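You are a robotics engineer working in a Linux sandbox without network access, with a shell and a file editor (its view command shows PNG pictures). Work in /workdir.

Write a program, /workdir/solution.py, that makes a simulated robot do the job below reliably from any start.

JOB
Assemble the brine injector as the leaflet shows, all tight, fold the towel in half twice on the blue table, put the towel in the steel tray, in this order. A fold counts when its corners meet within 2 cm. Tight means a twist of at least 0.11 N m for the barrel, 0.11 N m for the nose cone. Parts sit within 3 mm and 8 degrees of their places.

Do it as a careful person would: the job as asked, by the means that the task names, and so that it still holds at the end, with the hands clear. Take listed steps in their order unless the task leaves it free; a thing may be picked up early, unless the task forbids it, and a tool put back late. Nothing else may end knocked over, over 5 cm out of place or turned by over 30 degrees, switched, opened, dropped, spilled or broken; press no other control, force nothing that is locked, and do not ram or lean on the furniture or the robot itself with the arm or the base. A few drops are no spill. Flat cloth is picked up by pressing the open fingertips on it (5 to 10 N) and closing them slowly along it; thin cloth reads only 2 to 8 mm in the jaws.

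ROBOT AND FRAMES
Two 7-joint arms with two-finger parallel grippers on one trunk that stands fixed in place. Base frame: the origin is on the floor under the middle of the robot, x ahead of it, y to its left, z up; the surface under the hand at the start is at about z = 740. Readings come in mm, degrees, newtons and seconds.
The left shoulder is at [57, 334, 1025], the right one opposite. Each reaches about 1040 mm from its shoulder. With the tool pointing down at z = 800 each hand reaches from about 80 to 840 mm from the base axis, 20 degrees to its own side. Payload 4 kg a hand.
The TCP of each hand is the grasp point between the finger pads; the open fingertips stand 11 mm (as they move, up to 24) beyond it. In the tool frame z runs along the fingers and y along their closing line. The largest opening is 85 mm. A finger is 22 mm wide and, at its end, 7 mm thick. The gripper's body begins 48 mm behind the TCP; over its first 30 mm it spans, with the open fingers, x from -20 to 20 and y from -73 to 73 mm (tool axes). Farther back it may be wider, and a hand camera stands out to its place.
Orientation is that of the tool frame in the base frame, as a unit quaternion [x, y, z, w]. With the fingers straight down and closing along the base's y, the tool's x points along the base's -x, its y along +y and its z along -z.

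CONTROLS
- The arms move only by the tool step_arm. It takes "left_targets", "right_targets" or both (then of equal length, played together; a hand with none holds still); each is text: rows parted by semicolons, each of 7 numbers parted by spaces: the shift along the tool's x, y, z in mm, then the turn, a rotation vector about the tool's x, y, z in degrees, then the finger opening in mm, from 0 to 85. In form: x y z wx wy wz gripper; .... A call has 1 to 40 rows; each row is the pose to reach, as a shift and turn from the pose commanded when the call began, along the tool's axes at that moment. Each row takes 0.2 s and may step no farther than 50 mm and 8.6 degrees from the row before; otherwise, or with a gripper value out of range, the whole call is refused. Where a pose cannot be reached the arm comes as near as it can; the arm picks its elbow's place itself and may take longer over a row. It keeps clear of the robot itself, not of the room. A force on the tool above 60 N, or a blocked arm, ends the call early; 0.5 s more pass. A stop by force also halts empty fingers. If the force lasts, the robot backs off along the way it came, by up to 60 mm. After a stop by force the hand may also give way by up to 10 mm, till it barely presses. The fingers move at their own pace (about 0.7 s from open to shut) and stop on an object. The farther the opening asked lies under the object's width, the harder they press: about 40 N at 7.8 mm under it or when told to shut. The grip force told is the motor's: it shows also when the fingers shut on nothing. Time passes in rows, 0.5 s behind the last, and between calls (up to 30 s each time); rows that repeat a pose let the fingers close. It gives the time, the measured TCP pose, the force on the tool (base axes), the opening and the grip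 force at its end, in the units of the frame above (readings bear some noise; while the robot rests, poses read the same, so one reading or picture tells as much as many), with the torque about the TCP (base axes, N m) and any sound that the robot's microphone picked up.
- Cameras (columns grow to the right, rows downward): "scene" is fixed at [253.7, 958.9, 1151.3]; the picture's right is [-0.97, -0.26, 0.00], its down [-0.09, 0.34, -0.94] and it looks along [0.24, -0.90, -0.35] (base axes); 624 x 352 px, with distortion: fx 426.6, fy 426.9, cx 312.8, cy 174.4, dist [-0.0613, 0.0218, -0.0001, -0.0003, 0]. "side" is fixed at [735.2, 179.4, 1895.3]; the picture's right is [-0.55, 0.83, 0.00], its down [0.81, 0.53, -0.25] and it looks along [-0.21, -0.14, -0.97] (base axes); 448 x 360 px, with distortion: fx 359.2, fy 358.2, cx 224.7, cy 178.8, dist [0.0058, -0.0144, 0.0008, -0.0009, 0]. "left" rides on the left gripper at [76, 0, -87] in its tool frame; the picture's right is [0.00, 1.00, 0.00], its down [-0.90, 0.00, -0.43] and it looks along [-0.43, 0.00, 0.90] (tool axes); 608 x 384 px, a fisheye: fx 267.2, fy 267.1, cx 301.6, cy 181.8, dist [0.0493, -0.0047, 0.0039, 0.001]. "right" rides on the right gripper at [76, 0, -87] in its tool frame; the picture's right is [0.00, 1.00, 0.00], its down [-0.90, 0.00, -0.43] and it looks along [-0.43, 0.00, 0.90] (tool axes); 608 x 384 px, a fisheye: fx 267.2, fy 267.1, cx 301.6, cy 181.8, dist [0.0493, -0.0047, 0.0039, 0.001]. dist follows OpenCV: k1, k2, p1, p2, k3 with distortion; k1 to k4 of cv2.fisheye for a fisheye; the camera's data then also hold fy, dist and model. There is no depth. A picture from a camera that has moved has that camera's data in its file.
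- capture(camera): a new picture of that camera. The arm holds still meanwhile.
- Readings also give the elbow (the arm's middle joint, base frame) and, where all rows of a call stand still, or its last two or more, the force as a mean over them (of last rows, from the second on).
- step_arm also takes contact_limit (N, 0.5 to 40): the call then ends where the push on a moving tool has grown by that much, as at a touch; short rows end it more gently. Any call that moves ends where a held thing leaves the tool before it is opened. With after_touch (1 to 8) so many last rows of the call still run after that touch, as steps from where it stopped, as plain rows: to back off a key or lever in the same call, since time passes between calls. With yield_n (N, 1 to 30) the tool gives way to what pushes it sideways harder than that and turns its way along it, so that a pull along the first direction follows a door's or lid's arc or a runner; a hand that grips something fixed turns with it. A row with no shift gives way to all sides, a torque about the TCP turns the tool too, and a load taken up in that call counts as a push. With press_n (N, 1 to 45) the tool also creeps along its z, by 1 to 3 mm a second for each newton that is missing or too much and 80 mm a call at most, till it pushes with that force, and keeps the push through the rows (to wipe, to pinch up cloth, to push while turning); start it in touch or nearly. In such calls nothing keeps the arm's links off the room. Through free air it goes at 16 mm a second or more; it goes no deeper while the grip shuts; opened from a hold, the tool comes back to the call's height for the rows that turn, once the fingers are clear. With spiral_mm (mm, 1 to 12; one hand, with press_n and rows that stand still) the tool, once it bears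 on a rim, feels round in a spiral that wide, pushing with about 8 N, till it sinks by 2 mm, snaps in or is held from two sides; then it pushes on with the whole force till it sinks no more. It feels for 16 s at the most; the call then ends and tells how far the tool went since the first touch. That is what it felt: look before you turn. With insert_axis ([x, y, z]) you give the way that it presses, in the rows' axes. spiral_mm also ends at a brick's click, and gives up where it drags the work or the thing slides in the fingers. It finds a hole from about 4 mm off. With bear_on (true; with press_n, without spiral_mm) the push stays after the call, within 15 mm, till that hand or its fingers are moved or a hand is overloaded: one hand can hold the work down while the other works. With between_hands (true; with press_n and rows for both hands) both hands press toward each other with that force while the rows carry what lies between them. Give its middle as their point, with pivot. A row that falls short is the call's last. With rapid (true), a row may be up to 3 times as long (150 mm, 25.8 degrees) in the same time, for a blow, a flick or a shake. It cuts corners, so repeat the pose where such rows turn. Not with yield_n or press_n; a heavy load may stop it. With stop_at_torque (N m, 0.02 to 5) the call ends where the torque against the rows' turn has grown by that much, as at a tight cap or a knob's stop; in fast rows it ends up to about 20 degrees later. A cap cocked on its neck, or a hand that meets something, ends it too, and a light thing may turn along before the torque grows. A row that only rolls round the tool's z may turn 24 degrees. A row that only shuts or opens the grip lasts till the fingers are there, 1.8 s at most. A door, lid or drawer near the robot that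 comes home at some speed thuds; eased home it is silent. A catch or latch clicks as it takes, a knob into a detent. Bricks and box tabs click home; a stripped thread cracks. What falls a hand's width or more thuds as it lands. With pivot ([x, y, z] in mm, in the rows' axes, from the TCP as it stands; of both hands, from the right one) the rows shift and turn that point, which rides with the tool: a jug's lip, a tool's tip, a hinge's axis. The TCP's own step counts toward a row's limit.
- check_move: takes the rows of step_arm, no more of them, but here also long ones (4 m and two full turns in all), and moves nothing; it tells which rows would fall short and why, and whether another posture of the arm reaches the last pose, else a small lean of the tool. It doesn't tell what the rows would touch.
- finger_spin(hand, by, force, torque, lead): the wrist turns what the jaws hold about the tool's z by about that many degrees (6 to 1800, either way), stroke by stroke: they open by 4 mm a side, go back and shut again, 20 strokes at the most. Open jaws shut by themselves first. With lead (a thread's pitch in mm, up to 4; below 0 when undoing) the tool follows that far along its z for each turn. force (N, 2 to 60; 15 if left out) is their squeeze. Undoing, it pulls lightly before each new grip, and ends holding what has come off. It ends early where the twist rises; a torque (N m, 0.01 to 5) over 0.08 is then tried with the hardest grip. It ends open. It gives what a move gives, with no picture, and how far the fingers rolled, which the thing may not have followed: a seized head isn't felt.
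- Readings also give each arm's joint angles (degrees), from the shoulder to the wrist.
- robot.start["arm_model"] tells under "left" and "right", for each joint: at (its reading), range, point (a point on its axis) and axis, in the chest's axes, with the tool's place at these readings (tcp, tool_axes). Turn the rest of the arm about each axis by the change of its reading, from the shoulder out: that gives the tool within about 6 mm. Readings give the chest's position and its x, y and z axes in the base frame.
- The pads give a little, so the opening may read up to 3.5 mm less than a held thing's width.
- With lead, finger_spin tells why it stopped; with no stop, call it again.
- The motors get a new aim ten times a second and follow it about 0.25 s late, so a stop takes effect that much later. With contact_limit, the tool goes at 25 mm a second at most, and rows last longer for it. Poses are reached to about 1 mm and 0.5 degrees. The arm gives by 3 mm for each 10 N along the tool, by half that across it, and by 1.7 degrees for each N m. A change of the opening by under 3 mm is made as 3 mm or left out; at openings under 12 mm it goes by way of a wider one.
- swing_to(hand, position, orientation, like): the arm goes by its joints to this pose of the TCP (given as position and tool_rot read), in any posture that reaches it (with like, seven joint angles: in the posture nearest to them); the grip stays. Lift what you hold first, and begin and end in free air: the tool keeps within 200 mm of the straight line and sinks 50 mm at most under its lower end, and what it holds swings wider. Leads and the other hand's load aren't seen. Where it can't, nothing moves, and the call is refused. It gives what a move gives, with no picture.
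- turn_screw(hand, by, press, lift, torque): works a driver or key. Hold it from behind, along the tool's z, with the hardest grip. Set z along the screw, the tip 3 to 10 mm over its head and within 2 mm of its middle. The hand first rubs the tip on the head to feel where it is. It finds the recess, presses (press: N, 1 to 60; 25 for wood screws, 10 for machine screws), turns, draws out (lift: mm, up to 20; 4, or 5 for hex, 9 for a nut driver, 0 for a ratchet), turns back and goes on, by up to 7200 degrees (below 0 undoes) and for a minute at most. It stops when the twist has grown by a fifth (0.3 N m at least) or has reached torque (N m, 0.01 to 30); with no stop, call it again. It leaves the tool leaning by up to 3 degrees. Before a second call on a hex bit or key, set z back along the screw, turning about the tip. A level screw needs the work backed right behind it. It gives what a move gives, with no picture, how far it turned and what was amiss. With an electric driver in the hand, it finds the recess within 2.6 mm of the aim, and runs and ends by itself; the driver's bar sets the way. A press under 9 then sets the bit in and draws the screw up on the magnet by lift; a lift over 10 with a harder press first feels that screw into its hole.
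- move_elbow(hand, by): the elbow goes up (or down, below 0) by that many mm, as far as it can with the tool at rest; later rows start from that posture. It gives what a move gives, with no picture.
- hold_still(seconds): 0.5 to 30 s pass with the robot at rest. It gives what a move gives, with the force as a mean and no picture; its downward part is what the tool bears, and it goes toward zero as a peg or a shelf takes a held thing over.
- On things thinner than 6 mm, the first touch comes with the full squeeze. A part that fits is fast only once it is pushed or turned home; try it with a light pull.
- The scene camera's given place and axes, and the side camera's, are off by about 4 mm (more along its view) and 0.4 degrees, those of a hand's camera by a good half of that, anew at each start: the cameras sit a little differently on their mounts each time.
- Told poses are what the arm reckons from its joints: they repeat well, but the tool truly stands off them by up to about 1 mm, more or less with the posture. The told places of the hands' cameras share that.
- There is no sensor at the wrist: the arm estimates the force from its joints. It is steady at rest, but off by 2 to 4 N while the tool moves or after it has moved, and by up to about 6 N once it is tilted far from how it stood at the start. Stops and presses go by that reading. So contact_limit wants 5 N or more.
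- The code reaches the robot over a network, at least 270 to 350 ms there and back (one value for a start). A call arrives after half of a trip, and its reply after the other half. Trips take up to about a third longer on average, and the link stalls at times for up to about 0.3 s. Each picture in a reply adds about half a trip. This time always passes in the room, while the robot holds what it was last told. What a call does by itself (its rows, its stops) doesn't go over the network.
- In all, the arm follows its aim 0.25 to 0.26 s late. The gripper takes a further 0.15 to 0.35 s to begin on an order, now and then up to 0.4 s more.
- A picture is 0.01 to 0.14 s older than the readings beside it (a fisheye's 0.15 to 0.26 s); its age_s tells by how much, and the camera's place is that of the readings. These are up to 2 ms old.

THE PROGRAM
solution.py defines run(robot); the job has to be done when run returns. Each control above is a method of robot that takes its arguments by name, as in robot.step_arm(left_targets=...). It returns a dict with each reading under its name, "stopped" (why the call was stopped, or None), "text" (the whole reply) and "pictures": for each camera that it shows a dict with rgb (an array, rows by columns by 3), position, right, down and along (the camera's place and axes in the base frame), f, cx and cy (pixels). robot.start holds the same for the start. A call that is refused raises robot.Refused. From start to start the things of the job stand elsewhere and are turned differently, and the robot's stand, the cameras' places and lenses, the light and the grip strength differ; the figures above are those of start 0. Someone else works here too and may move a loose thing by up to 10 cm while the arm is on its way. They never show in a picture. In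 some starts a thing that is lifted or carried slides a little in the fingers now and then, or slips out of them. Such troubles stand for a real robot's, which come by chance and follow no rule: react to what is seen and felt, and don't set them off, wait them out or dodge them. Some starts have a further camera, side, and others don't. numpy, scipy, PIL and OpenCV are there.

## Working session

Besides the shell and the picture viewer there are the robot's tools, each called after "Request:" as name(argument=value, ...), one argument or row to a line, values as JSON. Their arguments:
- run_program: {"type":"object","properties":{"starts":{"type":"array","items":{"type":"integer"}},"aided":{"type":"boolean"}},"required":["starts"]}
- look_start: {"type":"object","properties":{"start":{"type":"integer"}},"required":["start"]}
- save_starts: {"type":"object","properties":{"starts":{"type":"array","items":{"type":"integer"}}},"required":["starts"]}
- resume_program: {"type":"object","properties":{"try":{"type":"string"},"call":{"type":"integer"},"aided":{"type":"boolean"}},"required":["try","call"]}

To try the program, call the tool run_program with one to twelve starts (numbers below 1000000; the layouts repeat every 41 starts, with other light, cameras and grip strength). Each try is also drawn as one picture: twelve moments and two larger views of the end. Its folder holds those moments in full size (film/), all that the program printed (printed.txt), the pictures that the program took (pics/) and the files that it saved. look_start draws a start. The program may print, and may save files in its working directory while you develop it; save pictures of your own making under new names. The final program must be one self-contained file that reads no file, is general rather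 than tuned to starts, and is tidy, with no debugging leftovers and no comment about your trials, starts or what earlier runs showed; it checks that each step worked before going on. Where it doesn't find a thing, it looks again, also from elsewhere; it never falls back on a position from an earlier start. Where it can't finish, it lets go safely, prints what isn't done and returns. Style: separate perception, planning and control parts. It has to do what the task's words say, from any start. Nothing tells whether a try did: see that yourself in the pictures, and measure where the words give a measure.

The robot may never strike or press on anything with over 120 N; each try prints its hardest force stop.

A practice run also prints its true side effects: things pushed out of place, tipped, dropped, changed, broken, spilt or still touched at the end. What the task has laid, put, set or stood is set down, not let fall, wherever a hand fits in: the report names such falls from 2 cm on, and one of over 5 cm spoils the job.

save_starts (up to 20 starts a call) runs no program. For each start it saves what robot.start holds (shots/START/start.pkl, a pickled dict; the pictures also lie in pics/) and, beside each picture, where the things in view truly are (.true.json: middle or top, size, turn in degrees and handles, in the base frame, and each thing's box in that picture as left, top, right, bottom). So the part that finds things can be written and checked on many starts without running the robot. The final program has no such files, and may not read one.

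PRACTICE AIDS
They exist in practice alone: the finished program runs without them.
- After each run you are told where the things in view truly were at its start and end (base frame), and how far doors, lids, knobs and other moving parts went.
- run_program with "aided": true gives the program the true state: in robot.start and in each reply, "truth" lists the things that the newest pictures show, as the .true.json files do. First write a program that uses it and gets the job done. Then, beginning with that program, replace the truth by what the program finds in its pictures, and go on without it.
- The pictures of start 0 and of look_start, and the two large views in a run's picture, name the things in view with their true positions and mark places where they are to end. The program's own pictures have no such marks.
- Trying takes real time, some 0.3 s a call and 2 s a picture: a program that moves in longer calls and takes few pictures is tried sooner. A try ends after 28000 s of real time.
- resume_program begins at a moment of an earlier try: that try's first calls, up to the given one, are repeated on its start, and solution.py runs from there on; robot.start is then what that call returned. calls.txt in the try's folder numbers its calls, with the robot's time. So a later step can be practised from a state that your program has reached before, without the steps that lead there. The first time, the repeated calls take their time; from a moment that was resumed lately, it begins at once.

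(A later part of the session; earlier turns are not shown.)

```bash
cd /workdir && wc -l src/*.py exp/*.py && cat src/h_plan3.py
```

```text
   101 src/a_geom.py
    85 src/b_kin.py
   100 src/c_shapes.py
   114 src/c_things.py
   157 src/d_view.py
   183 src/e_fit.py
   126 src/f_furniture.py
   253 src/g_parts.py
   194 src/g_towel.py
   286 src/h_plan.py
   310 src/h_plan2.py
   315 src/h_plan3.py
   216 src/i_control.py
   174 src/j_scout.py
   306 src/k_assembly.py
   147 src/l_towel.py
    19 src/m_job.py
    49 exp/base0.py
    60 exp/dbg.py
    24 exp/e1.py
    57 exp/e10.py
    25 exp/e11.py
    45 exp/e2.py
    45 exp/e3.py
    49 exp/e4.py
   164 exp/e5.py
   106 exp/e6.py
    46 exp/e7.py
    84 exp/e8.py
    30 exp/e9.py
     2 exp/which.py
  3872 total


# ---------------------------------------------------------------------------
# Planning: how to handle the towel
# ---------------------------------------------------------------------------

ASIDE = 18.0  # of a nip from the cloth's edge, across the closing line
GLIDE = 0.28  # the slope on which the hanging cloth is brought down, so that its end trails from the first touch
WIDEST = 325.0  # how far apart two corners are pulled at most
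OVERLAP = 4.5  # the first fold is made this far behind the middle, as its upper half creeps back when it is laid


@dataclasses.dataclass
class Pinch:
    """How the fingertips gather the cloth, and how they let it go."""

    sweep: float  # the opening from which they close
    press: float
    creep: float = 0.0  # how far the hand goes outward meanwhile; at half the sweep, one finger stands still
    smooths: bool = False  # they open bearing on the cloth, the inner one standing still, and so undo the pinch
    lean: float = 0.0  # of the hand at the end

    @property
    def taken_up(self):
        """How much cloth on each side of the middle gets between the fingers."""
        return self.sweep / 2 - 5

    @property
    def ahead(self):
        """How far the cloth will lie ahead of where it is let go."""
        return self.sweep + 8 if self.smooths else self.sweep / 2


SPREAD, CARRY = Pinch(42, 7, smooths=True), Pinch(80, 10, -40, smooths=True)
FOLDS = [Pinch(50, 7), Pinch(80, 10, 24, lean=20)]


@dataclasses.dataclass
class Nip:
    """Where the fingertips hold the cloth. They close along the outward direction; the hand leans that way."""

    point: np.ndarray
    outward: np.ndarray
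    lean: float = 0.0

    def tool(self, side, pitch):
        R = turn(np.cross(Z, self.outward), self.lean) @ down(bearing(self.outward) + 90 * side, pitch)
        return Pose(self.point - fingertip(0) * R[:, 2] + 11 * abs(math.sin(math.radians(pitch))) * Z, R)

    def shifted(self, shift):
        return Nip(self.point + shift, self.outward)


def front_of(nips):
    return nips[0].outward if len(nips) == 1 else unit(np.cross(nips[1].point - nips[0].point, Z))


def abreast(middle, outward, span, lean=0.0, count=2):
    """Nips side by side, from the right to the left of the outward direction."""
    return [Nip(middle + k * span * np.cross(Z, outward), outward, lean) for k in ((-0.5, 0.5) if count == 2 else (0,))]


@dataclasses.dataclass
class Hang:
    """How the cloth hangs from its nips: their span, and its drop below them, give or take the doubt."""

    span: float
    drop: float
    doubt: float = 12.0
    slack: bool = False  # the span is the most that it can be; the true one has to be felt
    neat: bool = True  # it hangs by a line of its weave, and so will lie flat

    @classmethod
    def by_corners(cls, span):
        return cls(span, float(np.interp(span, (150, 240, 300, WIDEST), (335, 309, 249, 235))), 22, neat=False)


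@dataclasses.dataclass
class Handling:
    """Lifting the cloth by some nips till it hangs free, then drawing it out one way, and a little along the table, to an end."""

    nips: list
    pinch: Pinch
    hang: Hang
    way: np.ndarray
    end: np.ndarray
    slip: float
    lean: float
    clearance: float
    cost: float = 0.0
    folded: tuple = ()  # if it makes a fold: the length of the spine, and the depth from there to the open edge

    def stages(self):
        """The nips over the cloth, on it, lifted, with it hanging, carried over, round the first touch, and at the end."""
        nips, way, (span, drop, doubt, slack, _) = self.nips, self.way, dataclasses.astuple(self.hang)
        outward, middle, gap = front_of(nips), np.mean([nip.point for nip in nips], axis=0), norm(nips[0].point - nips[-1].point)
        touch, glide = self.end - (drop + self.slip) * way + drop * Z, way / GLIDE - Z
        top, early = touch - doubt * glide, min(max(drop - 190, 0) / 220, 0.5)
        hanging = middle + early * (top - middle) * [1, 1, 0] + ((1 - early / 4) * drop + self.clearance) * Z
        later = [(top + max(self.clearance - doubt, 1) * Z, self.lean), (top, self.lean),
                 (touch + (doubt + 8) * glide, self.lean), (self.end + 10 * Z, self.pinch.lean)]
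        return [[nip.shifted(70 * Z + unit(nip.point - middle) * max(90 - gap / 2, 0)) for nip in nips], nips,
                [nip.shifted(40 * Z + self.pinch.creep * nip.outward) for nip in nips],
                abreast(hanging, turn(Z, early * wrap(bearing(way) - bearing(outward))) @ outward,
                        np.clip(gap - 15, 140, 215) if slack else span, 0, len(nips)),
                *(abreast(point, way, span, lean, len(nips)) for point, lean in later)]


@dataclasses.dataclass
class Course:
    """One hand's share in handling the cloth: a pose for each stage, and one drawn back."""

    arm: Arm
    stance: tuple
    poses: list
    way: list  # the same in shorter steps, each with its joint angles and the room that the arm takes up
    joints: np.ndarray
    cost: float
    bulk: np.ndarray


def courses_for(planner, arm, nips, pinch, counts):
    """The ways in which one arm can take these nips, stage by stage."""
    courses, rise = [], level_under(nips[1].point, planner.things) - TABLE_Z
    nips = [nips[0], nips[1].shifted((rise + 6 * (rise > 0)) * Z), *nips[2:]]
    for side, pitch in itertools.product((1, -1), (0, 14, -14, 26)):
        poses = [nip.tool(side, pitch) for nip in nips]
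        poses.append(poses[-1].shifted(pinch.smooths * pinch.sweep / 2 * nips[-1].outward) @ Pose(-55 * Z))
        way = [poses[0], *through(poses, counts)]
        joints, strain = planner.posture(arm, way)
        if joints is None:
            continue
        parts = (pinch.sweep, way[:counts[0] + 1]), (20, way[counts[0]:]), (max(pinch.smooths * pinch.sweep, 32), way[-1:])
        balls = [placed_at(hand_balls(width), part) for width, part in parts]
        room = min(gaps(b, planner.obstacles("table", "towel"), 25).min() for b in balls)
        if room > 5:
            cost = strain + abs(pitch) / 14 + 4 * shortfall(room, 25) + np.abs(joints[0] - arm.joints).max() / 150
            courses.append(Course(arm, (side, pitch), poses, way, joints, cost, arm.bulk(way, joints, 20)))
    return courses


def plan_handling(planner, options):
    """The cheapest of these handlings that the arms can do, and its courses, one for each nip."""
    best, least, patience = (None, None), np.inf, 10
    for option in sorted(options, key=lambda option: option.cost):
        patience -= least < np.inf
        if option.cost >= least - 2 or not patience:
            break
        hands = list(zip(*option.stages()))
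        counts = [*paces([[nip.tool(1, 0) for nip in nips] for nips in hands], 60, 20), 1]
        for arms in itertools.permutations(planner.arms, len(hands)):
            for courses in itertools.product(*(courses_for(planner, *pair, option.pinch, counts) for pair in zip(arms, hands))):
                total = option.cost + sum(course.cost for course in courses)
                if total < least and len(courses) == 2:
                    room = apart(courses[0].bulk, courses[1].bulk).min()
                    total += 4 * shortfall(room, 45) if room > 12 else np.inf
                if total < least:
                    best, least = (option, courses), total
    return best


class Floor:
    """How unwelcome the towel is at each spot of the table's front part: lying there, swept along, or with the hands at it."""

    STEP = 6.0
    WEIGHTS = {"stand": (0, 7, 0, 20), "leaflet": (1, 1.5, 16, 22), "tray": (4, 0.6, 2, 12), "board": (1, 1, 1, 20)}  # and a margin

    def __init__(self, things):
        self.table, self.stand = things["table top"].pose, things["stand"].pose.p
        self.spots = np.stack(np.meshgrid(*(np.arange(*ends, self.STEP) for ends in ((-540, 300), (-600, 500))), [0], indexing="ij"), -1)[:, :, 0]
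        self.brink = shortfall(np.maximum(self.inland(self.table @ self.spots) + 10, 0), 25)
        self.layers = np.multiply.outer((0, 0.2, 1), self.brink)
        for name, (*weights, margin) in self.WEIGHTS.items():
            corners = self.table.inverse() @ (things[name].pose @ things[name].shape.vertices) - self.spots[0, 0]
            free = cv2.fillConvexPoly(np.ones(self.brink.shape, np.uint8), cv2.convexHull(np.int32(corners[:, 1::-1] / self.STEP + 0.5)), 0)
            self.layers += np.multiply.outer(weights, shortfall(self.STEP * cv2.distanceTransform(free, cv2.DIST_L2, 5), margin))
        self.home = np.zeros(3)
        self.place = functools.cache(self.place)
        self.home = self.place(0, 300, 360, 0, 1, 0)[0]

    def inland(self, points):
        """How far behind the table's near edge some points are."""
        return (self.table.inverse() @ points)[..., 0] + TABLE_TOP.vertices[:, 0].max()

    def place(self, yaw, length, width, slip, care, pull=1.0):
        """The middle of the best place for a rectangle that is drawn this way, the last of it along the table, and its cost."""
        offsets = lattice(*[np.arange(-60, 61) * self.STEP] * 2, [0]) @ self.table.R.T
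        along, across = offsets @ heading(yaw), np.abs(offsets @ heading(yaw + 90)) < width / 2
        lying, swept, ahead = (across & (along < length / 2) & (along > length / 2 - depth) for depth in (length, length + slip, 40))
        layers = (self.layers[0] + care * self.brink, *self.layers[1:])
        cost = sum(cv2.filter2D(layer, -1, np.float64(weights.reshape(121, 121)), borderType=cv2.BORDER_REPLICATE)
                   for layer, weights in zip(layers, (lying, swept, ahead))) * self.STEP ** 2 / 2500
        spots = self.table @ self.spots
        cost += pull * (np.linalg.norm(spots - self.home, axis=-1) / 100) ** 2
        cost += (np.maximum(spots[..., 0] + offsets[swept, 0].max() - 700, 0) / 50) ** 2
        cost += (np.maximum(220 - spots[..., 0] - offsets[swept, 0].min(), 0) / 30) ** 2
        cost[(self.spots[..., 0] > -80) | (np.abs(self.spots[..., 1]) > 200)] = np.inf
        best = np.unravel_index(cost.argmin(), cost.shape)
        return spots[best], float(cost[best])


def layings(floor, nips, pinch, hang, width, cost, folded=()):
    """Options for laying the cloth out anew on the table, with the outward side of the nips ahead."""
    options, length = [], 10 * round((hang.drop + pinch.ahead) / 10)
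    for way, (extra, stint) in itertools.product(map(heading, range(0, 360, 30)), ((35, 0), (10, 1.5))):
        slip = (hang.doubt + 8) * (1 / GLIDE - 1) + extra
        middle, crowding = floor.place(bearing(way), length, width, slip + hang.doubt, 6 if hang.neat else 1)
        end = middle + way * (hang.drop - pinch.ahead) / 2
        for lean in (0, 30, 55)[:1 + (hang.drop > 200) + (hang.drop > 300)]:
            option = Handling(nips, pinch, hang, way, end, slip, lean, 20 if hang.drop > 380 else 35, 0, folded)
            track = np.array([[nip.point for nip in stage] for stage in option.stages()[1:]])
            nearness = shortfall(np.linalg.norm((np.linspace(track[:-1], track[1:], 5) - floor.stand)[..., :2], axis=-1).min() - 55, 55)
            overboard = shortfall(max(floor.inland(track[3:].mean(1)).min() + 20, 0), 110) * (2 if len(nips) > 1 else 40)
            askew = abs(way[0] * way[1]) * (8 if len(nips) > 1 and hang.drop > 200 else 2)
            option.cost = cost + crowding + askew + (angle_between(front_of(nips), way) + lean) / 60 + 10 * nearness + overboard + stint
            options.append(option)
    return options


def turned_round(nips):
    return [Nip(nip.point, -nip.outward) for nip in nips[::-1]]


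def nips_on(weave, axis, across, ends):
    """Nips at the two ends of a line along an axis of the weave; their outward side is that of the higher places."""
    frames = [weave.frame(np.roll((along, across), axis)) for along in ends]
    nips = [Nip(vec(*frame[0, :2], TABLE_Z), unit(frame[2 - axis])) for frame in frames]
    return nips if np.cross(nips[1].point - nips[0].point, Z) @ nips[0].outward > 0 else nips[::-1]


def held_before(nip, last):
    return any(norm((nip.point - other.point)[:2]) < 60 for other in last)


def stretchings(floor, outline, last, toll):
    """Options for lifting the towel by a long line of its weave: at best a hem, and not the one that was held last."""
    lines = []
    for weave, axis, end in itertools.product(outline.weaves, (0, 1), (0, 1)):
        size = TOWEL if len(weave.cells) > 20 else np.roll(vec(*TOWEL[::-1]), axis)
        for across, first, final in weave.strips(axis):
            inside, missing = abs(across - end * weave.last[1 - axis]) - 0.5, STRIPES[axis] - 1 - (final - first)
            hem = min(weave.hems[1 - axis, end] * STRIPES[axis] / (final - first), 1) if inside < 1 else 0
            inset = (SPREAD.sweep / 2 + 7) / CELL[1 - axis]
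            nips = nips_on(weave, axis, across + (2 * end - 1) * (1 - inset), (first + 0.08, final - 0.08))
            drop = math.hypot(size[1 - axis] - (inside + inset) * CELL.min() - SPREAD.taken_up, ASIDE + missing * CELL[axis])
            hang = Hang(0.99 * (final - first - 0.16) * size[axis] / STRIPES[axis], min(drop, 400), 18)
            cost = toll + 2 + 8 * missing + 12 * (1 - hem) + 3 * inside + 4 * sum(held_before(nip, last) for nip in nips)
            if final - first > 2 and inside < weave.last[1 - axis] / 2:
                lines.append((cost, nips if end else turned_round(nips), hang, TOWEL[axis] + 10))
    return [option for cost, nips, *rest in sorted(lines, key=lambda line: line[0])[:3]
            for option in layings(floor, nips, SPREAD, *rest, cost) + layings(floor, turned_round(nips), SPREAD, *rest, cost + 12)]


def shakings_out(floor, outline, last, toll):
    """Options for lifting the towel by two of its corners, or else by one.

    A corner may also lie hidden where the towel was held last, and at the point farthest from there."""
    found = outline.corners()[:5]
    found.append((0.55, *outline.farthest_from([nip.point for nip in last] or [found[0][1] if found else floor.home])))
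    corners = [(trust, Nip(vec(*point[:2], TABLE_Z) + (SPREAD.sweep / 2 + 15) * inward, -inward)) for trust, point, inward in found]
    options = [option for trust, nip in sorted(corners, key=lambda corner: -corner[0])[:3]
               for option in layings(floor, [nip], SPREAD, Hang(0, 403, 20, neat=False), 250, toll + 50 - 14 * trust + 6 * held_before(nip, last))]
    corners += [(0.65, nip) for nip in last if outline.value("cloth", nip.point[None, None]) > 0.5]
    pairs = []
    for (first_trust, first), (second_trust, second) in itertools.permutations(corners, 2):
        gap, front = norm(first.point - second.point), front_of([first, second])
        if 105 < gap < 430 and not (held_before(first, last) and held_before(second, last)):
            nips = [Nip(nip.point, nip.outward * (1 if nip.outward @ front > 0 else -1)) for nip in (first, second)]
            cost = 62 - 27 * (first_trust + second_trust) + np.clip(gap - 220, 0, 70) / 12 - 2 * (first.outward + second.outward) @ front
            pairs.append((cost, nips))
    slack = dataclasses.replace(Hang.by_corners(240), span=WIDEST, slack=True)
    return options + [option for cost, nips in sorted(pairs, key=lambda pair: pair[0])[:6]
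                      for option in layings(floor, nips, SPREAD, slack, 360, toll + cost)]


def halving(floor, nips, pinch, spine, depth, cost):
    """Options for folding the cloth along the line through two nips, by lifting it there and laying it down doubled."""
    return layings(floor, nips, pinch, Hang(0.995 * (spine - 2 * ASIDE), depth - pinch.taken_up), spine + 20, cost, (spine, depth))


def first_folds(floor, outline):
    """Options for the first fold, if the towel lies open with all its corners out. Its middle is found by counting stripes."""
    options = []
    for weave, axis, side in itertools.product(outline.weaves[:1], (0, 1), (1, -1)):
        if (weave.last == STRIPES - 1).all():
            ends = ASIDE / CELL[axis] - 0.5, STRIPES[axis] - 0.5 - ASIDE / CELL[axis]
            nips = nips_on(weave, axis, weave.last[1 - axis] / 2 - side * OVERLAP / CELL[1 - axis], ends)
            cost = 5 * max(outline.corner_fault(weave) - 4, 0) + max(weave.last.prod() - len(weave.cells) - 2, 0) + (15, -15)[axis]
            options += halving(floor, nips if side > 0 else turned_round(nips), FOLDS[0], TOWEL[axis], TOWEL[1 - axis] / 2, cost)
    return options


def nips_by_spine(outline, spine, span=0.0):
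    """Nips behind that edge of the folded towel which faces this way, and how the cloth would hang from them."""
    pose, *sizes, _ = outline.rectangle()
    outward, size = max(((sign * pose.R[:, i], size) for i, size in enumerate(sizes) for sign in (1, -1)),
                        key=lambda side: side[0] @ spine)
    middle = pose.p + (size / 2 - CARRY.ahead + CARRY.sweep / 2) * outward
    return abreast(middle, outward, span, 0, 1 + (span > 0)), Hang(span, size - CARRY.ahead, 15)


def second_folds(floor, outline, spine, sizes):
    """Options for the second fold; the last resort is to lay the towel elsewhere by the spine of its first."""
    pose, (length, width) = outline.rectangle()[0], sizes
    nips, hang = nips_by_spine(outline, spine, length - 2 * ASIDE)
    return layings(floor, nips, CARRY, hang, length + 20, 25) + [option for side in (1, -1) for option in halving(
        floor, abreast(pose.p, side * pose.R[:, 0], width - 2 * ASIDE), FOLDS[1], width, length / 2, 0)]


def stowings(tray, outline, spine):
    """Options for drawing the folded towel into the tray by the spine of its last fold."""
    nips, hang = nips_by_spine(outline, spine)
    ways = [(sign * tray.pose.R[:, i], 3.0 * i) for i in (0, 1) for sign in (1, -1)]
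    return [Handling(nips, CARRY, hang, way, tray.pose.p + (hang.drop - CARRY.ahead) / 2 * way + 4 * Z, 50, 0, 75,
                     cost + angle_between(nips[0].outward, way) / 60) for way, cost in ways]
```

```bash
cd /workdir && cat src/l_towel.py && cat exp/e8.py exp/e11.py exp/which.py
```

```text
# ---------------------------------------------------------------------------
# Control: the towel
# ---------------------------------------------------------------------------

class TowelWork:
    """Spreads, folds and stows the towel, all by one means: pinch it up, let it hang, and draw it out flat."""

    def __init__(self, rig, scout):
        self.rig, self.scout, self.floor = rig, scout, Floor(rig.things)
        self.spot, self.long = rig.things["towel"].pose.p, Y
        self.folds, self.spine, self.last, self.wary, self.setbacks, self.thickness = [], X, [], True, 0, 0.0
        self.habit = 0  # how many times in a row the towel was stretched, or, below 0, shaken out

    def run(self):
        for attempt in range(24):
            try:
                if self.advance(min(max(attempt - 6, 0) + 3 * self.setbacks, 8)):
                    return
            except Trouble as trouble:
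                print(f"At the towel: {trouble}")
                self.setbacks += 1
                self.rig.let_go()
        raise Failure("the towel could not be folded and stowed")

    def advance(self, variety):
        """Look at the towel and do what it needs next; tells whether nothing was left to do."""
        things = self.rig.things
        if len(self.folds) == 2:
            self.scout.find_again("tray", find_tray)
        outline = self.inspect()
        stowed = len(self.folds) == 2 and outline.share_in(things["tray"]) > 0.5
        if self.folds and not outline.shows_fold(*self.folds[-1], 45 * stowed):
            self.folds = []
        if len(self.folds) == 2 and outline.share_in(things["tray"]) > 0.97:
            return True
        if len(self.folds) == 2:
            options = stowings(things["tray"], outline, self.spine)
        elif self.folds:
            options = second_folds(self.floor, outline, self.spine, self.folds[0])
        else:
            options = (first_folds(self.floor, outline) + stretchings(self.floor, outline, self.last, 5 * max(self.habit - 1, 0))
                       + shakings_out(self.floor, outline, self.last, 4 * max(-self.habit - 2, 0)))
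        for option in options:
            option.cost += variety * self.rig.chance.random()
        done = self.handle(options, outline)
        if done and done.folded:
            self.folds.append(done.folded)
        if done:
            self.habit = 0 if self.folds else max(self.habit, 0) + 1 if done.hang.neat else min(self.habit, 0) - 1
        return False

    def inspect(self):
        """The towel's outline, seen from above."""
        rig = self.rig
        for distance in (380 if self.folds else 460, 460, 500, 540):
            angles = lattice(range(0, 360, 15), (-10, 0, 10, -25))
            poses = [viewpoint(self.spot, distance, down(bearing(self.long) + 90 + yaw, pitch), 15) for yaw, pitch in angles]
            costs = np.abs(angles[:, 1] + 10) / 10 + np.abs(wrap(angles[:, 0], 90)) / 10 + np.abs(wrap(angles[:, 0], 180)) / 30
            rig.lead(rig.right, rig.choices(rig.right, poses, costs), 85, rig.aside(rig.left, self.spot))
            outline = Outline(rig.look(rig.right), rig.things, self.spot)
            rig.things["towel"] = outline.body(45) if outline.area else self.scout.hunt_towel()
            shift, self.spot = norm(rig.things["towel"].pose.p - self.spot), rig.things["towel"].pose.p
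            if outline.area and (shift < 90 or outline.free.mean() > 0.95):
                return outline
        raise Trouble("the towel is not to be seen in full")

    def handle(self, options, outline):
        """Carry out the best of these options; returns it if the cloth was held to the end."""
        rig = self.rig
        option, courses = plan_handling(rig.planner, options)
        if courses is None:
            raise Trouble("the hands can't get at the towel")
        arms, opening = [course.arm for course in courses], option.pinch.sweep
        if len(courses) == 1:
            stops, idle = list(zip(courses[0].way, courses[0].joints)), rig.other(arms[0])
            nearest = max((pose.p for pose in courses[0].way), key=lambda point: idle.kinematics.outward * point[1])
            rig.lead(arms[0], stops[:1], opening, rig.aside(idle, nearest), stops[::3])
        elif not rig.travel_both({c.arm: (c.poses[0], c.joints[0]) for c in courses}, dict.fromkeys(arms, opening)):
            raise Trouble("the arms are in each other's way")
        if self.wary and (outline.likeness_near(option.nips[-1].point, rig.look(arms[-1])) or 1) < 0.45:
            self.wary = False
            return None
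        self.wary = True
        held = self.pinch(option, courses) and self.lay(option, courses)
        rig.follow({arm: [arm.pose @ Pose(-55 * Z)] for arm in arms}, step=12)
        self.setbacks = 0 if held else self.setbacks + 1
        if held:
            self.spine, self.spot = option.way, vec(*option.end[:2], TABLE_Z) - (option.hang.drop - option.pinch.ahead) / 2 * option.way
            self.long = self.spine if option.hang.drop > option.hang.span + 20 else np.cross(Z, self.spine)
            self.last = abreast(option.end + option.pinch.sweep / 2 * option.way, option.way, option.hang.span, 0, len(arms))
        return option if held else None

    def pinch(self, option, courses):
        """Gather the cloth up between the fingers and lift it a little. Unless all its layers come up, smooth it out again."""
        rig, pinch = self.rig, option.pinch
        widths = np.linspace(pinch.sweep, 0, round(pinch.sweep / 6) + 1)
        creeps = {c.arm: np.outer(1 - widths / pinch.sweep, pinch.creep * nip.outward) for c, nip in zip(courses, option.nips)}
        rig.follow({c.arm: [c.poses[1].shifted((fingertip(pinch.sweep) - 13) * Z)] for c in courses}, step=15, rest=0)
        closing = {arm: [(arm.aim.shifted(shift), width) for shift, width in zip(shifts, widths)] for arm, shifts in creeps.items()}
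        rig.play({arm: rows[:1] * 8 + rows + rows[-1:] for arm, rows in closing.items()}, press_n=pinch.press + 3 * min(self.setbacks, 2))
        pressed = {arm: arm.pose for arm in closing}
        if self.draw(courses, slice(2, 3), 12):
            self.thickness = self.thickness if self.folds else min(arm.width for arm in closing)
            return True
        rig.follow({arm: [pose.shifted(10 * Z)] for arm, pose in pressed.items()}, step=10, rest=0)
        self.smooth({arm: -shifts[-1] for arm, shifts in creeps.items()}, pinch.sweep)
        return False

    def smooth(self, shifts, sweep):
        """Set the fingertips down on the cloth and open them along it, while each hand makes its shift."""
        widths = [0] * 7 + list(np.linspace(0, sweep, round(sweep / 6) + 1))
        self.rig.play({arm: [(arm.aim.shifted((fingertip(width) - fingertip(0) - 9) * Z + width / sweep * shift), width) for width in widths]
                       for arm, shift in shifts.items()}, press_n=5)

    def lay(self, option, courses):
        """Let the cloth hang, draw it out and open the fingers; tells whether they held it to the end."""
        rig, arms = self.rig, [course.arm for course in courses]
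        held = not option.hang.slack or self.draw(courses, slice(3, 4), 25) and self.tauten(option, courses)
        held = held and self.draw(courses, slice(3, 5), 25) and self.draw(courses, slice(5, -1), 18)
        if not held:
            self.last = []
            rig.follow({arm: [arm.pose.shifted((TABLE_Z + 45 - arm.pose.p[2]) * Z)] for arm in arms}, step=20, contact_limit=8)
        if held and option.pinch.smooths:
            self.smooth(dict.fromkeys(arms, option.pinch.sweep / 2 * option.way), option.pinch.sweep)
        else:
            rig.play({arm: [(arm.aim, width) for width in (16, 32)] for arm in arms})
        return held

    def tauten(self, option, courses):
        """Move the hands apart till the cloth is taut between them, and fit the rest of their courses to that span."""
        def line():
            first, second = (course.arm.pose @ (fingertip(0) * Z) for course in courses)
            return second - first

        shift = (WIDEST - norm(line())) / 2 * unit(line() * [1, 1, 0])
        self.rig.follow({c.arm: [c.arm.aim.shifted(sign * shift)] for c, sign in zip(courses, (-1, 1))}, step=4, rest=0, contact_limit=6)
        option.hang = Hang.by_corners(norm(line()) - 6)
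        for course, nips in zip(courses, zip(*option.stages())):
            course.poses[3:-1] = [nip.tool(*course.stance) for nip in nips[3:]]
        return min(course.arm.width for course in courses) > 0.9

    def draw(self, courses, stages, step):
        """Run through some stages; tells whether each hand still has the cloth, and more than one layer of a folded one."""
        stopped = self.rig.follow({course.arm: course.poses[stages] for course in courses}, step=step)
        return not stopped and min(course.arm.width for course in courses) > (1.25 * self.thickness if self.folds else 0.9)
def tb(n):
    t = TRUTH[n]; return 'truth %s t%d y%d z%s' % (t['centre'], t['tilt'], t['yaw'], t['foot_top_z'])
def tw():
    t = TRUTH['towel']; c = np.array(t['own_corners'])
    return 'own %s open %s top %s' % ((c - [0, 0, 740]).astype(int).tolist(), t['lies_open'], t['top_z'] - 740), 'gaps', sorted(int(norm(a - b)) for a, b in itertools.combinations(c, 2)), {k: v for k, v in t.items() if k not in ('name', 'centre', 'corners', 'own_corners', 'lies_open', 'top_z', 'box')} or ''
def safe(f, *a):
    try: return f(*a)
    except Exception as e: return '-'
def wrap_method(owner, name, before=None, after=None):
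    old = owner[name] if isinstance(owner, dict) else getattr(owner, name)
    def new(*a, **k):
        try: before and before(*a, **k)
        except Exception: log('SPYERR', traceback.format_exc())
        t0 = time.process_time()
        r = old(*a, **k); CPU[0] = time.process_time() - t0
        try: after and after(r, *a, **k)
        except Exception: log('SPYERR', traceback.format_exc())
        return r
    if isinstance(owner, dict): owner[name] = new
    else: setattr(owner, name, new)
CPU = [0]
def tag(t): TAG[0] = t
def spy_all(rig):
    G = globals(); now = lambda: 't=%.0f' % rig.reply['t']
    real_print = print
    G['print'] = lambda *a, **k: real_print(*a, **k) if k else (real_print(*a), log('PRINT', *a))
    wrap_method(Scout, 'survey', lambda s: tag('survey'), lambda r, s: [log('SURVEY', now(), n, b.middle, b.axis, safe(tb, n)) for n, b in s.things.items() if n in PART or n == 'stand'])
    wrap_method(G, 'search', None, lambda r, p, *a: log('SEARCH', p.name, r[0] and r[0].middle, '%.2f' % r[1], 'cpu %.1f' % CPU[0], safe(tb, p.name)))
    wrap_method(G, 'find_furniture', None, lambda r, v: log('FURN', [(n, b.pose.p[:2].round().tolist(), round(float(s), 2)) for n, (b, s) in r.items()]))
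    wrap_method(G, 'find_tray', None, lambda r, v: log('TRAY', r[0].pose.p, '%.0f %.2f' % (bearing(r[0].pose.R[:, 0]), r[1]), TRUTH.get('tray', {}).get('top')))
    wrap_method(Scout, 'hunt', lambda s, p, spot: (tag(p.name + ' hunt'), log('HUNT', p.name, spot, safe(tb, p.name))))
    wrap_method(Assembly, 'persist', lambda s, p, aim: (tag(p.name + ' look'), log('=====', p.name, aim, now())))
    wrap_method(G, 'plan_step', None, lambda r, *a: log('STEP', 'cpu %.1f' % CPU[0], r and ' '.join(map(str, (r.arm.name, r.part.name, r.kind, r.pick.hold.slant, 'hold', r.pick.hold.tool.p, 'costs', np.array([r.pick.hold.cost, r.pick.cost, r.place.cost]), 'open', r.pick.opening, r.place.opening, 'pick z', r.pick.tool.R[:, 2], 'place z', r.place.tool.R[:, 2])))))
    scores = []
    wrap_method(G, 'recognise', None, lambda r, *a: scores.append(r[1]))
    wrap_method(G, 'match', None, lambda r, e, b, reaches: len(reaches) == 1 and log('SEEN', e[0].part.name, b.middle, b.axis, 'scores %.2f %.2f' % (scores[-1], r), safe(tb, e[0].part.name)))
    wrap_method(Assembly, 'take', lambda s, step: tag(step.part.name + ' take'), lambda r, s, step: log('TAKEN', 'width %.1f' % step.arm.width))
    wrap_method(Assembly, 'line_up', lambda s, p, place: tag(p.name + ' align'), lambda r, s, p, place: log('MOUTH', r and r.p))
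    wrap_method(StandViews, 'held', None, lambda r, s, pose, tool: log('HELD', s.part.name, r.middle, r.axis, 'change', (tool.inverse() @ r.middle) - (tool.inverse() @ (pose @ s.part.shape.middle)), rotvec(tool.R.T @ r.pose.R @ pose.R.T @ tool.R), 'off', s.mouth() - r.pose.p, 'known', [round(getattr(k, 'support', -1), 2) for k in s.known], 'cpu %.1f' % CPU[0], safe(tb, s.part.name)))
    wrap_method(Assembly, 'bring', None, lambda r, s, *a: log('   bottom', (s.hand.pose @ s.hand.load.pose).p - TABLE_Z * Z, 'TOUCH' * bool(r)))
    wrap_method(Assembly, 'insert', lambda s, p, m: tag(p.name + ' insert'), lambda r, s, p, m: log('INSERT', r, (s.hand.pose @ s.hand.load.pose).p - TABLE_Z * Z))
    wrap_method(Assembly, 'press', None, lambda r, s, c: log('PRESSED', 'clicks', rig.clicks - c, s.hand.load and s.held_pose().p - TABLE_Z * Z))
    wrap_method(Assembly, 'press_down', lambda s, p, *a: (tag(p.name + ' pressdown'), log('PRESS DOWN')))
    wrap_method(Assembly, 'feel_for_way', lambda s, p, m: log('CAUGHT'), lambda r, s, p, m: log('FELT', r and r.p - m.p))
    wrap_method(Scout, 'mind_board', None, lambda r, *a: r or log('BOARD MOVED'))
    wrap_method(Assembly, 'spin', None, lambda r, s, *a: log('SPIN', r, {k: v for k, v in rig.reply.items() if not k.startswith(('left', 'right', 'chest', 'truth', 'text', 'pic'))}))
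    wrap_method(Assembly, 'check', lambda s, p, seat: tag(p.name + ' done'))
    wrap_method(StandViews, 'seated', None, lambda r, s, pose: log('SEATED', s.part.name, r[0].pose.p - TABLE_Z * Z, 'rise %.1f' % (r[0].pose.p[2] - pose.p[2]), 'sup %.2f' % r[1], safe(tb, s.part.name)))
    def looked(o, s):
        log('LOOK', now(), 'folds', len(s.folds), 'area %.2f' % (o.area / 101500), 'rect %.0f %.0f %.2f' % o.rectangle()[1:], 'weaves', [(len(w.cells), w.last.astype(int).tolist(), w.hems.round(1).tolist()) for w in o.weaves[:2]], *safe(tw))
    wrap_method(TowelWork, 'inspect', lambda s: tag('inspect%d' % len(s.folds)), looked)
    def planned(r, *a):
        option, courses = r; tag('pre')
        if courses: log('PLAN', '%.1fs' % CPU[0], 'optcost %.1f' % option.cost, 'fold', np.array(option.folded), 'span %.0f' % (-norm(option.nips[0].point - option.nips[1].point) if option.hang.slack else option.hang.span), 'drop %.0f' % option.hang.drop, 'lean %.0f' % option.leans[0], 'front %.0f way %.0f' % (bearing(front_of(option.nips)), bearing(option.way)), [(c.arm.name, round(float(c.cost), 1), c.poses[1].p.round().tolist(), round(angle_between(c.poses[1].R[:, 2], -Z))) for c in courses], 'nips', [n.point[:2].round().tolist() for n in option.nips])
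    wrap_method(G, 'plan_handling', None, planned)
    def drawn(r, s, courses, stages, step):
        log('DRAW', stages.start, r, [c.arm.width for c in courses])
        if HANG and stages.start == 3 and stages.stop == 5 and courses[0].poses[5].p[2] < 950:
            tag('hang%d' % len(s.folds)); rig.robot.capture(camera='scene'); log('HANG', *safe(tw))
    wrap_method(TowelWork, 'tauten', None, lambda r, s, o, c: log('TAUT', r, '%.0f' % o.hang.span))
    wrap_method(Outline, 'corners', None, lambda r, s: log('CORNERS', [(round(float(t), 2), p[:2].round().tolist()) for t, p, _ in r[:4]]))
    wrap_method(TowelWork, 'draw', None, drawn)
    wrap_method(Outline, 'likeness_near', None, lambda r, *a: log('LIKE', r))
HANG = False
def begin(robot):
    robot = Spy(robot); rig = robot.rig = Rig(robot); spy_all(rig)
    return rig, Scout(rig)
def guarded(rig, *jobs):
    for job in jobs:
        try: job()
        except Exception: log('FAIL', traceback.format_exc()); print('FAIL', traceback.format_exc().splitlines()[-1]); rig.let_go()
    log('END t=%.0f cpu %.0f' % (rig.reply['t'], time.process_time()))
def towel_only(rig, scout):
    far = scout.overview()
    rig.things['injector'] = Body(Shape(Lathe((22, 70), (22, 240)), Box((-8, -40, 70), (8, 40, 85)), Lathe((8, 12), (8, 52), at=(-52, 0))), rig.things['stand'].pose)
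    rig.things.update({n: true_body(n) for n in PART if n in TRUTH})
    rig.things['towel'] = find_towel(far[2:], rig.things) or scout.hunt_towel()
    obstacles = Planner.obstacles; Planner.obstacles = lambda self, *a: obstacles(self, *a, *(n for n in PART if n != 'plunger'))
    TowelWork(rig, scout).run()
def assembly_only(rig, scout):
    scout.survey(); Assembly(rig, scout).run()
def run(robot):
    rig, scout = begin(robot)
    guarded(rig, lambda: assembly_only(rig, scout), lambda: TowelWork(rig, scout).run())
class TimeUp(BaseException): pass
def cap_time(rig, limit):
    old = Rig.call
    def call(self, *a, **k):
        if self.reply['t'] > limit: raise TimeUp()
        return old(self, *a, **k)
    Rig.call = call
# ASIDE, smooth0, smooth2, lean2, glide
VARIANTS = {2: (18, None, 0.5, 0, 0.35), 5: (18, None, None, 20, 0.35), 7: (18, None, 0.25, 0, 0.35), 12: (22, None, 0.5, 0, 0.35),
            16: (18, 0.5, 0.5, 0, 0.35), 19: (18, 0.5, 0.0, 0, 0.35), 4: (18, None, 0.0, 0, 0.35), 8: (15, None, None, 35, 0.35),
            11: (18, 0.25, 0.5, 0, 0.35), 22: (18, None, 0.5, 0, 0.25)}
def run(robot):
    global HANG, ASIDE, GLIDE
    rig, scout = begin(robot); s = which_start(); log('START', s, time.time())
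    try:
        if s in VARIANTS:
            HANG = True; cap_time(rig, 560); v = VARIANTS[s]; log('VARIANT', v)
            ASIDE, TowelWork.SMOOTH[0], TowelWork.SMOOTH[2], LEANS[2], GLIDE = v
            if v[1] is not None: TURN[:] = 8, 0
            guarded(rig, lambda: towel_only(rig, scout))
        else:
            cap_time(rig, 1130)
            guarded(rig, lambda: assembly_only(rig, scout))
    except TimeUp:
        log('TIMEUP'); print('time up')
TOWELS = {0: [558, -160], 1: [441, -77], 2: [525, -96], 3: [508, -124], 4: [514, -7], 5: [469, -171], 6: [629, -112], 7: [587, 17], 8: [558, -32], 9: [654, -173], 10: [586, -155], 11: [508, -136], 12: [354, -110], 13: [429, -192], 14: [529, -79], 15: [514, -150], 16: [489, -43], 17: [616, -53], 18: [565, -27], 19: [556, 18], 20: [570, -230], 21: [587, 26], 22: [564, -115], 23: [586, -26], 24: [429, -35], 25: [523, -40], 26: [619, -87], 27: [555, -135], 28: [601, -41], 29: [627, -79], 30: [490, -103], 31: [479, -34], 32: [568, -129], 33: [473, -88], 34: [471, -139], 35: [548, -78], 36: [526, -14], 37: [518, 9], 38: [522, -133], 39: [470, -129], 40: [559, -154]}
def which_start(): return min(TOWELS, key=lambda k: norm(np.array(TOWELS[k]) - TRUTH["towel"]["centre"][:2])) if "towel" in TRUTH else -1
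```

```bash
cd /workdir && cat tools/lv.sh; tools/lv.sh 014 28 | cut -c1-260 | head -150
```

```text
#!/bin/bash
# lv.sh run start [from-regex] [to-regex]: compact log
f=$(printf 'runs/%03d_start%d/log.txt' $1 $2)
sed -n "/${3:-.}/,/${4:-ZZZZ}/p" /workdir/$f | sed -E "s/(left|right) joints allow a turn about the tool's z of: \[[^]]*\]//g; s/: the force on the tool changed by as much as was asked; the commanded pose now lies on the row's line, as far along as the tool got/ TOUCH/; s/step_arm //; s/\{'contact_limit': ([0-9.]+)\}/cl\1/; s/ +/ /g"sed: can't read /workdir/runs/012_start28/log.txt: No such file or directory
```

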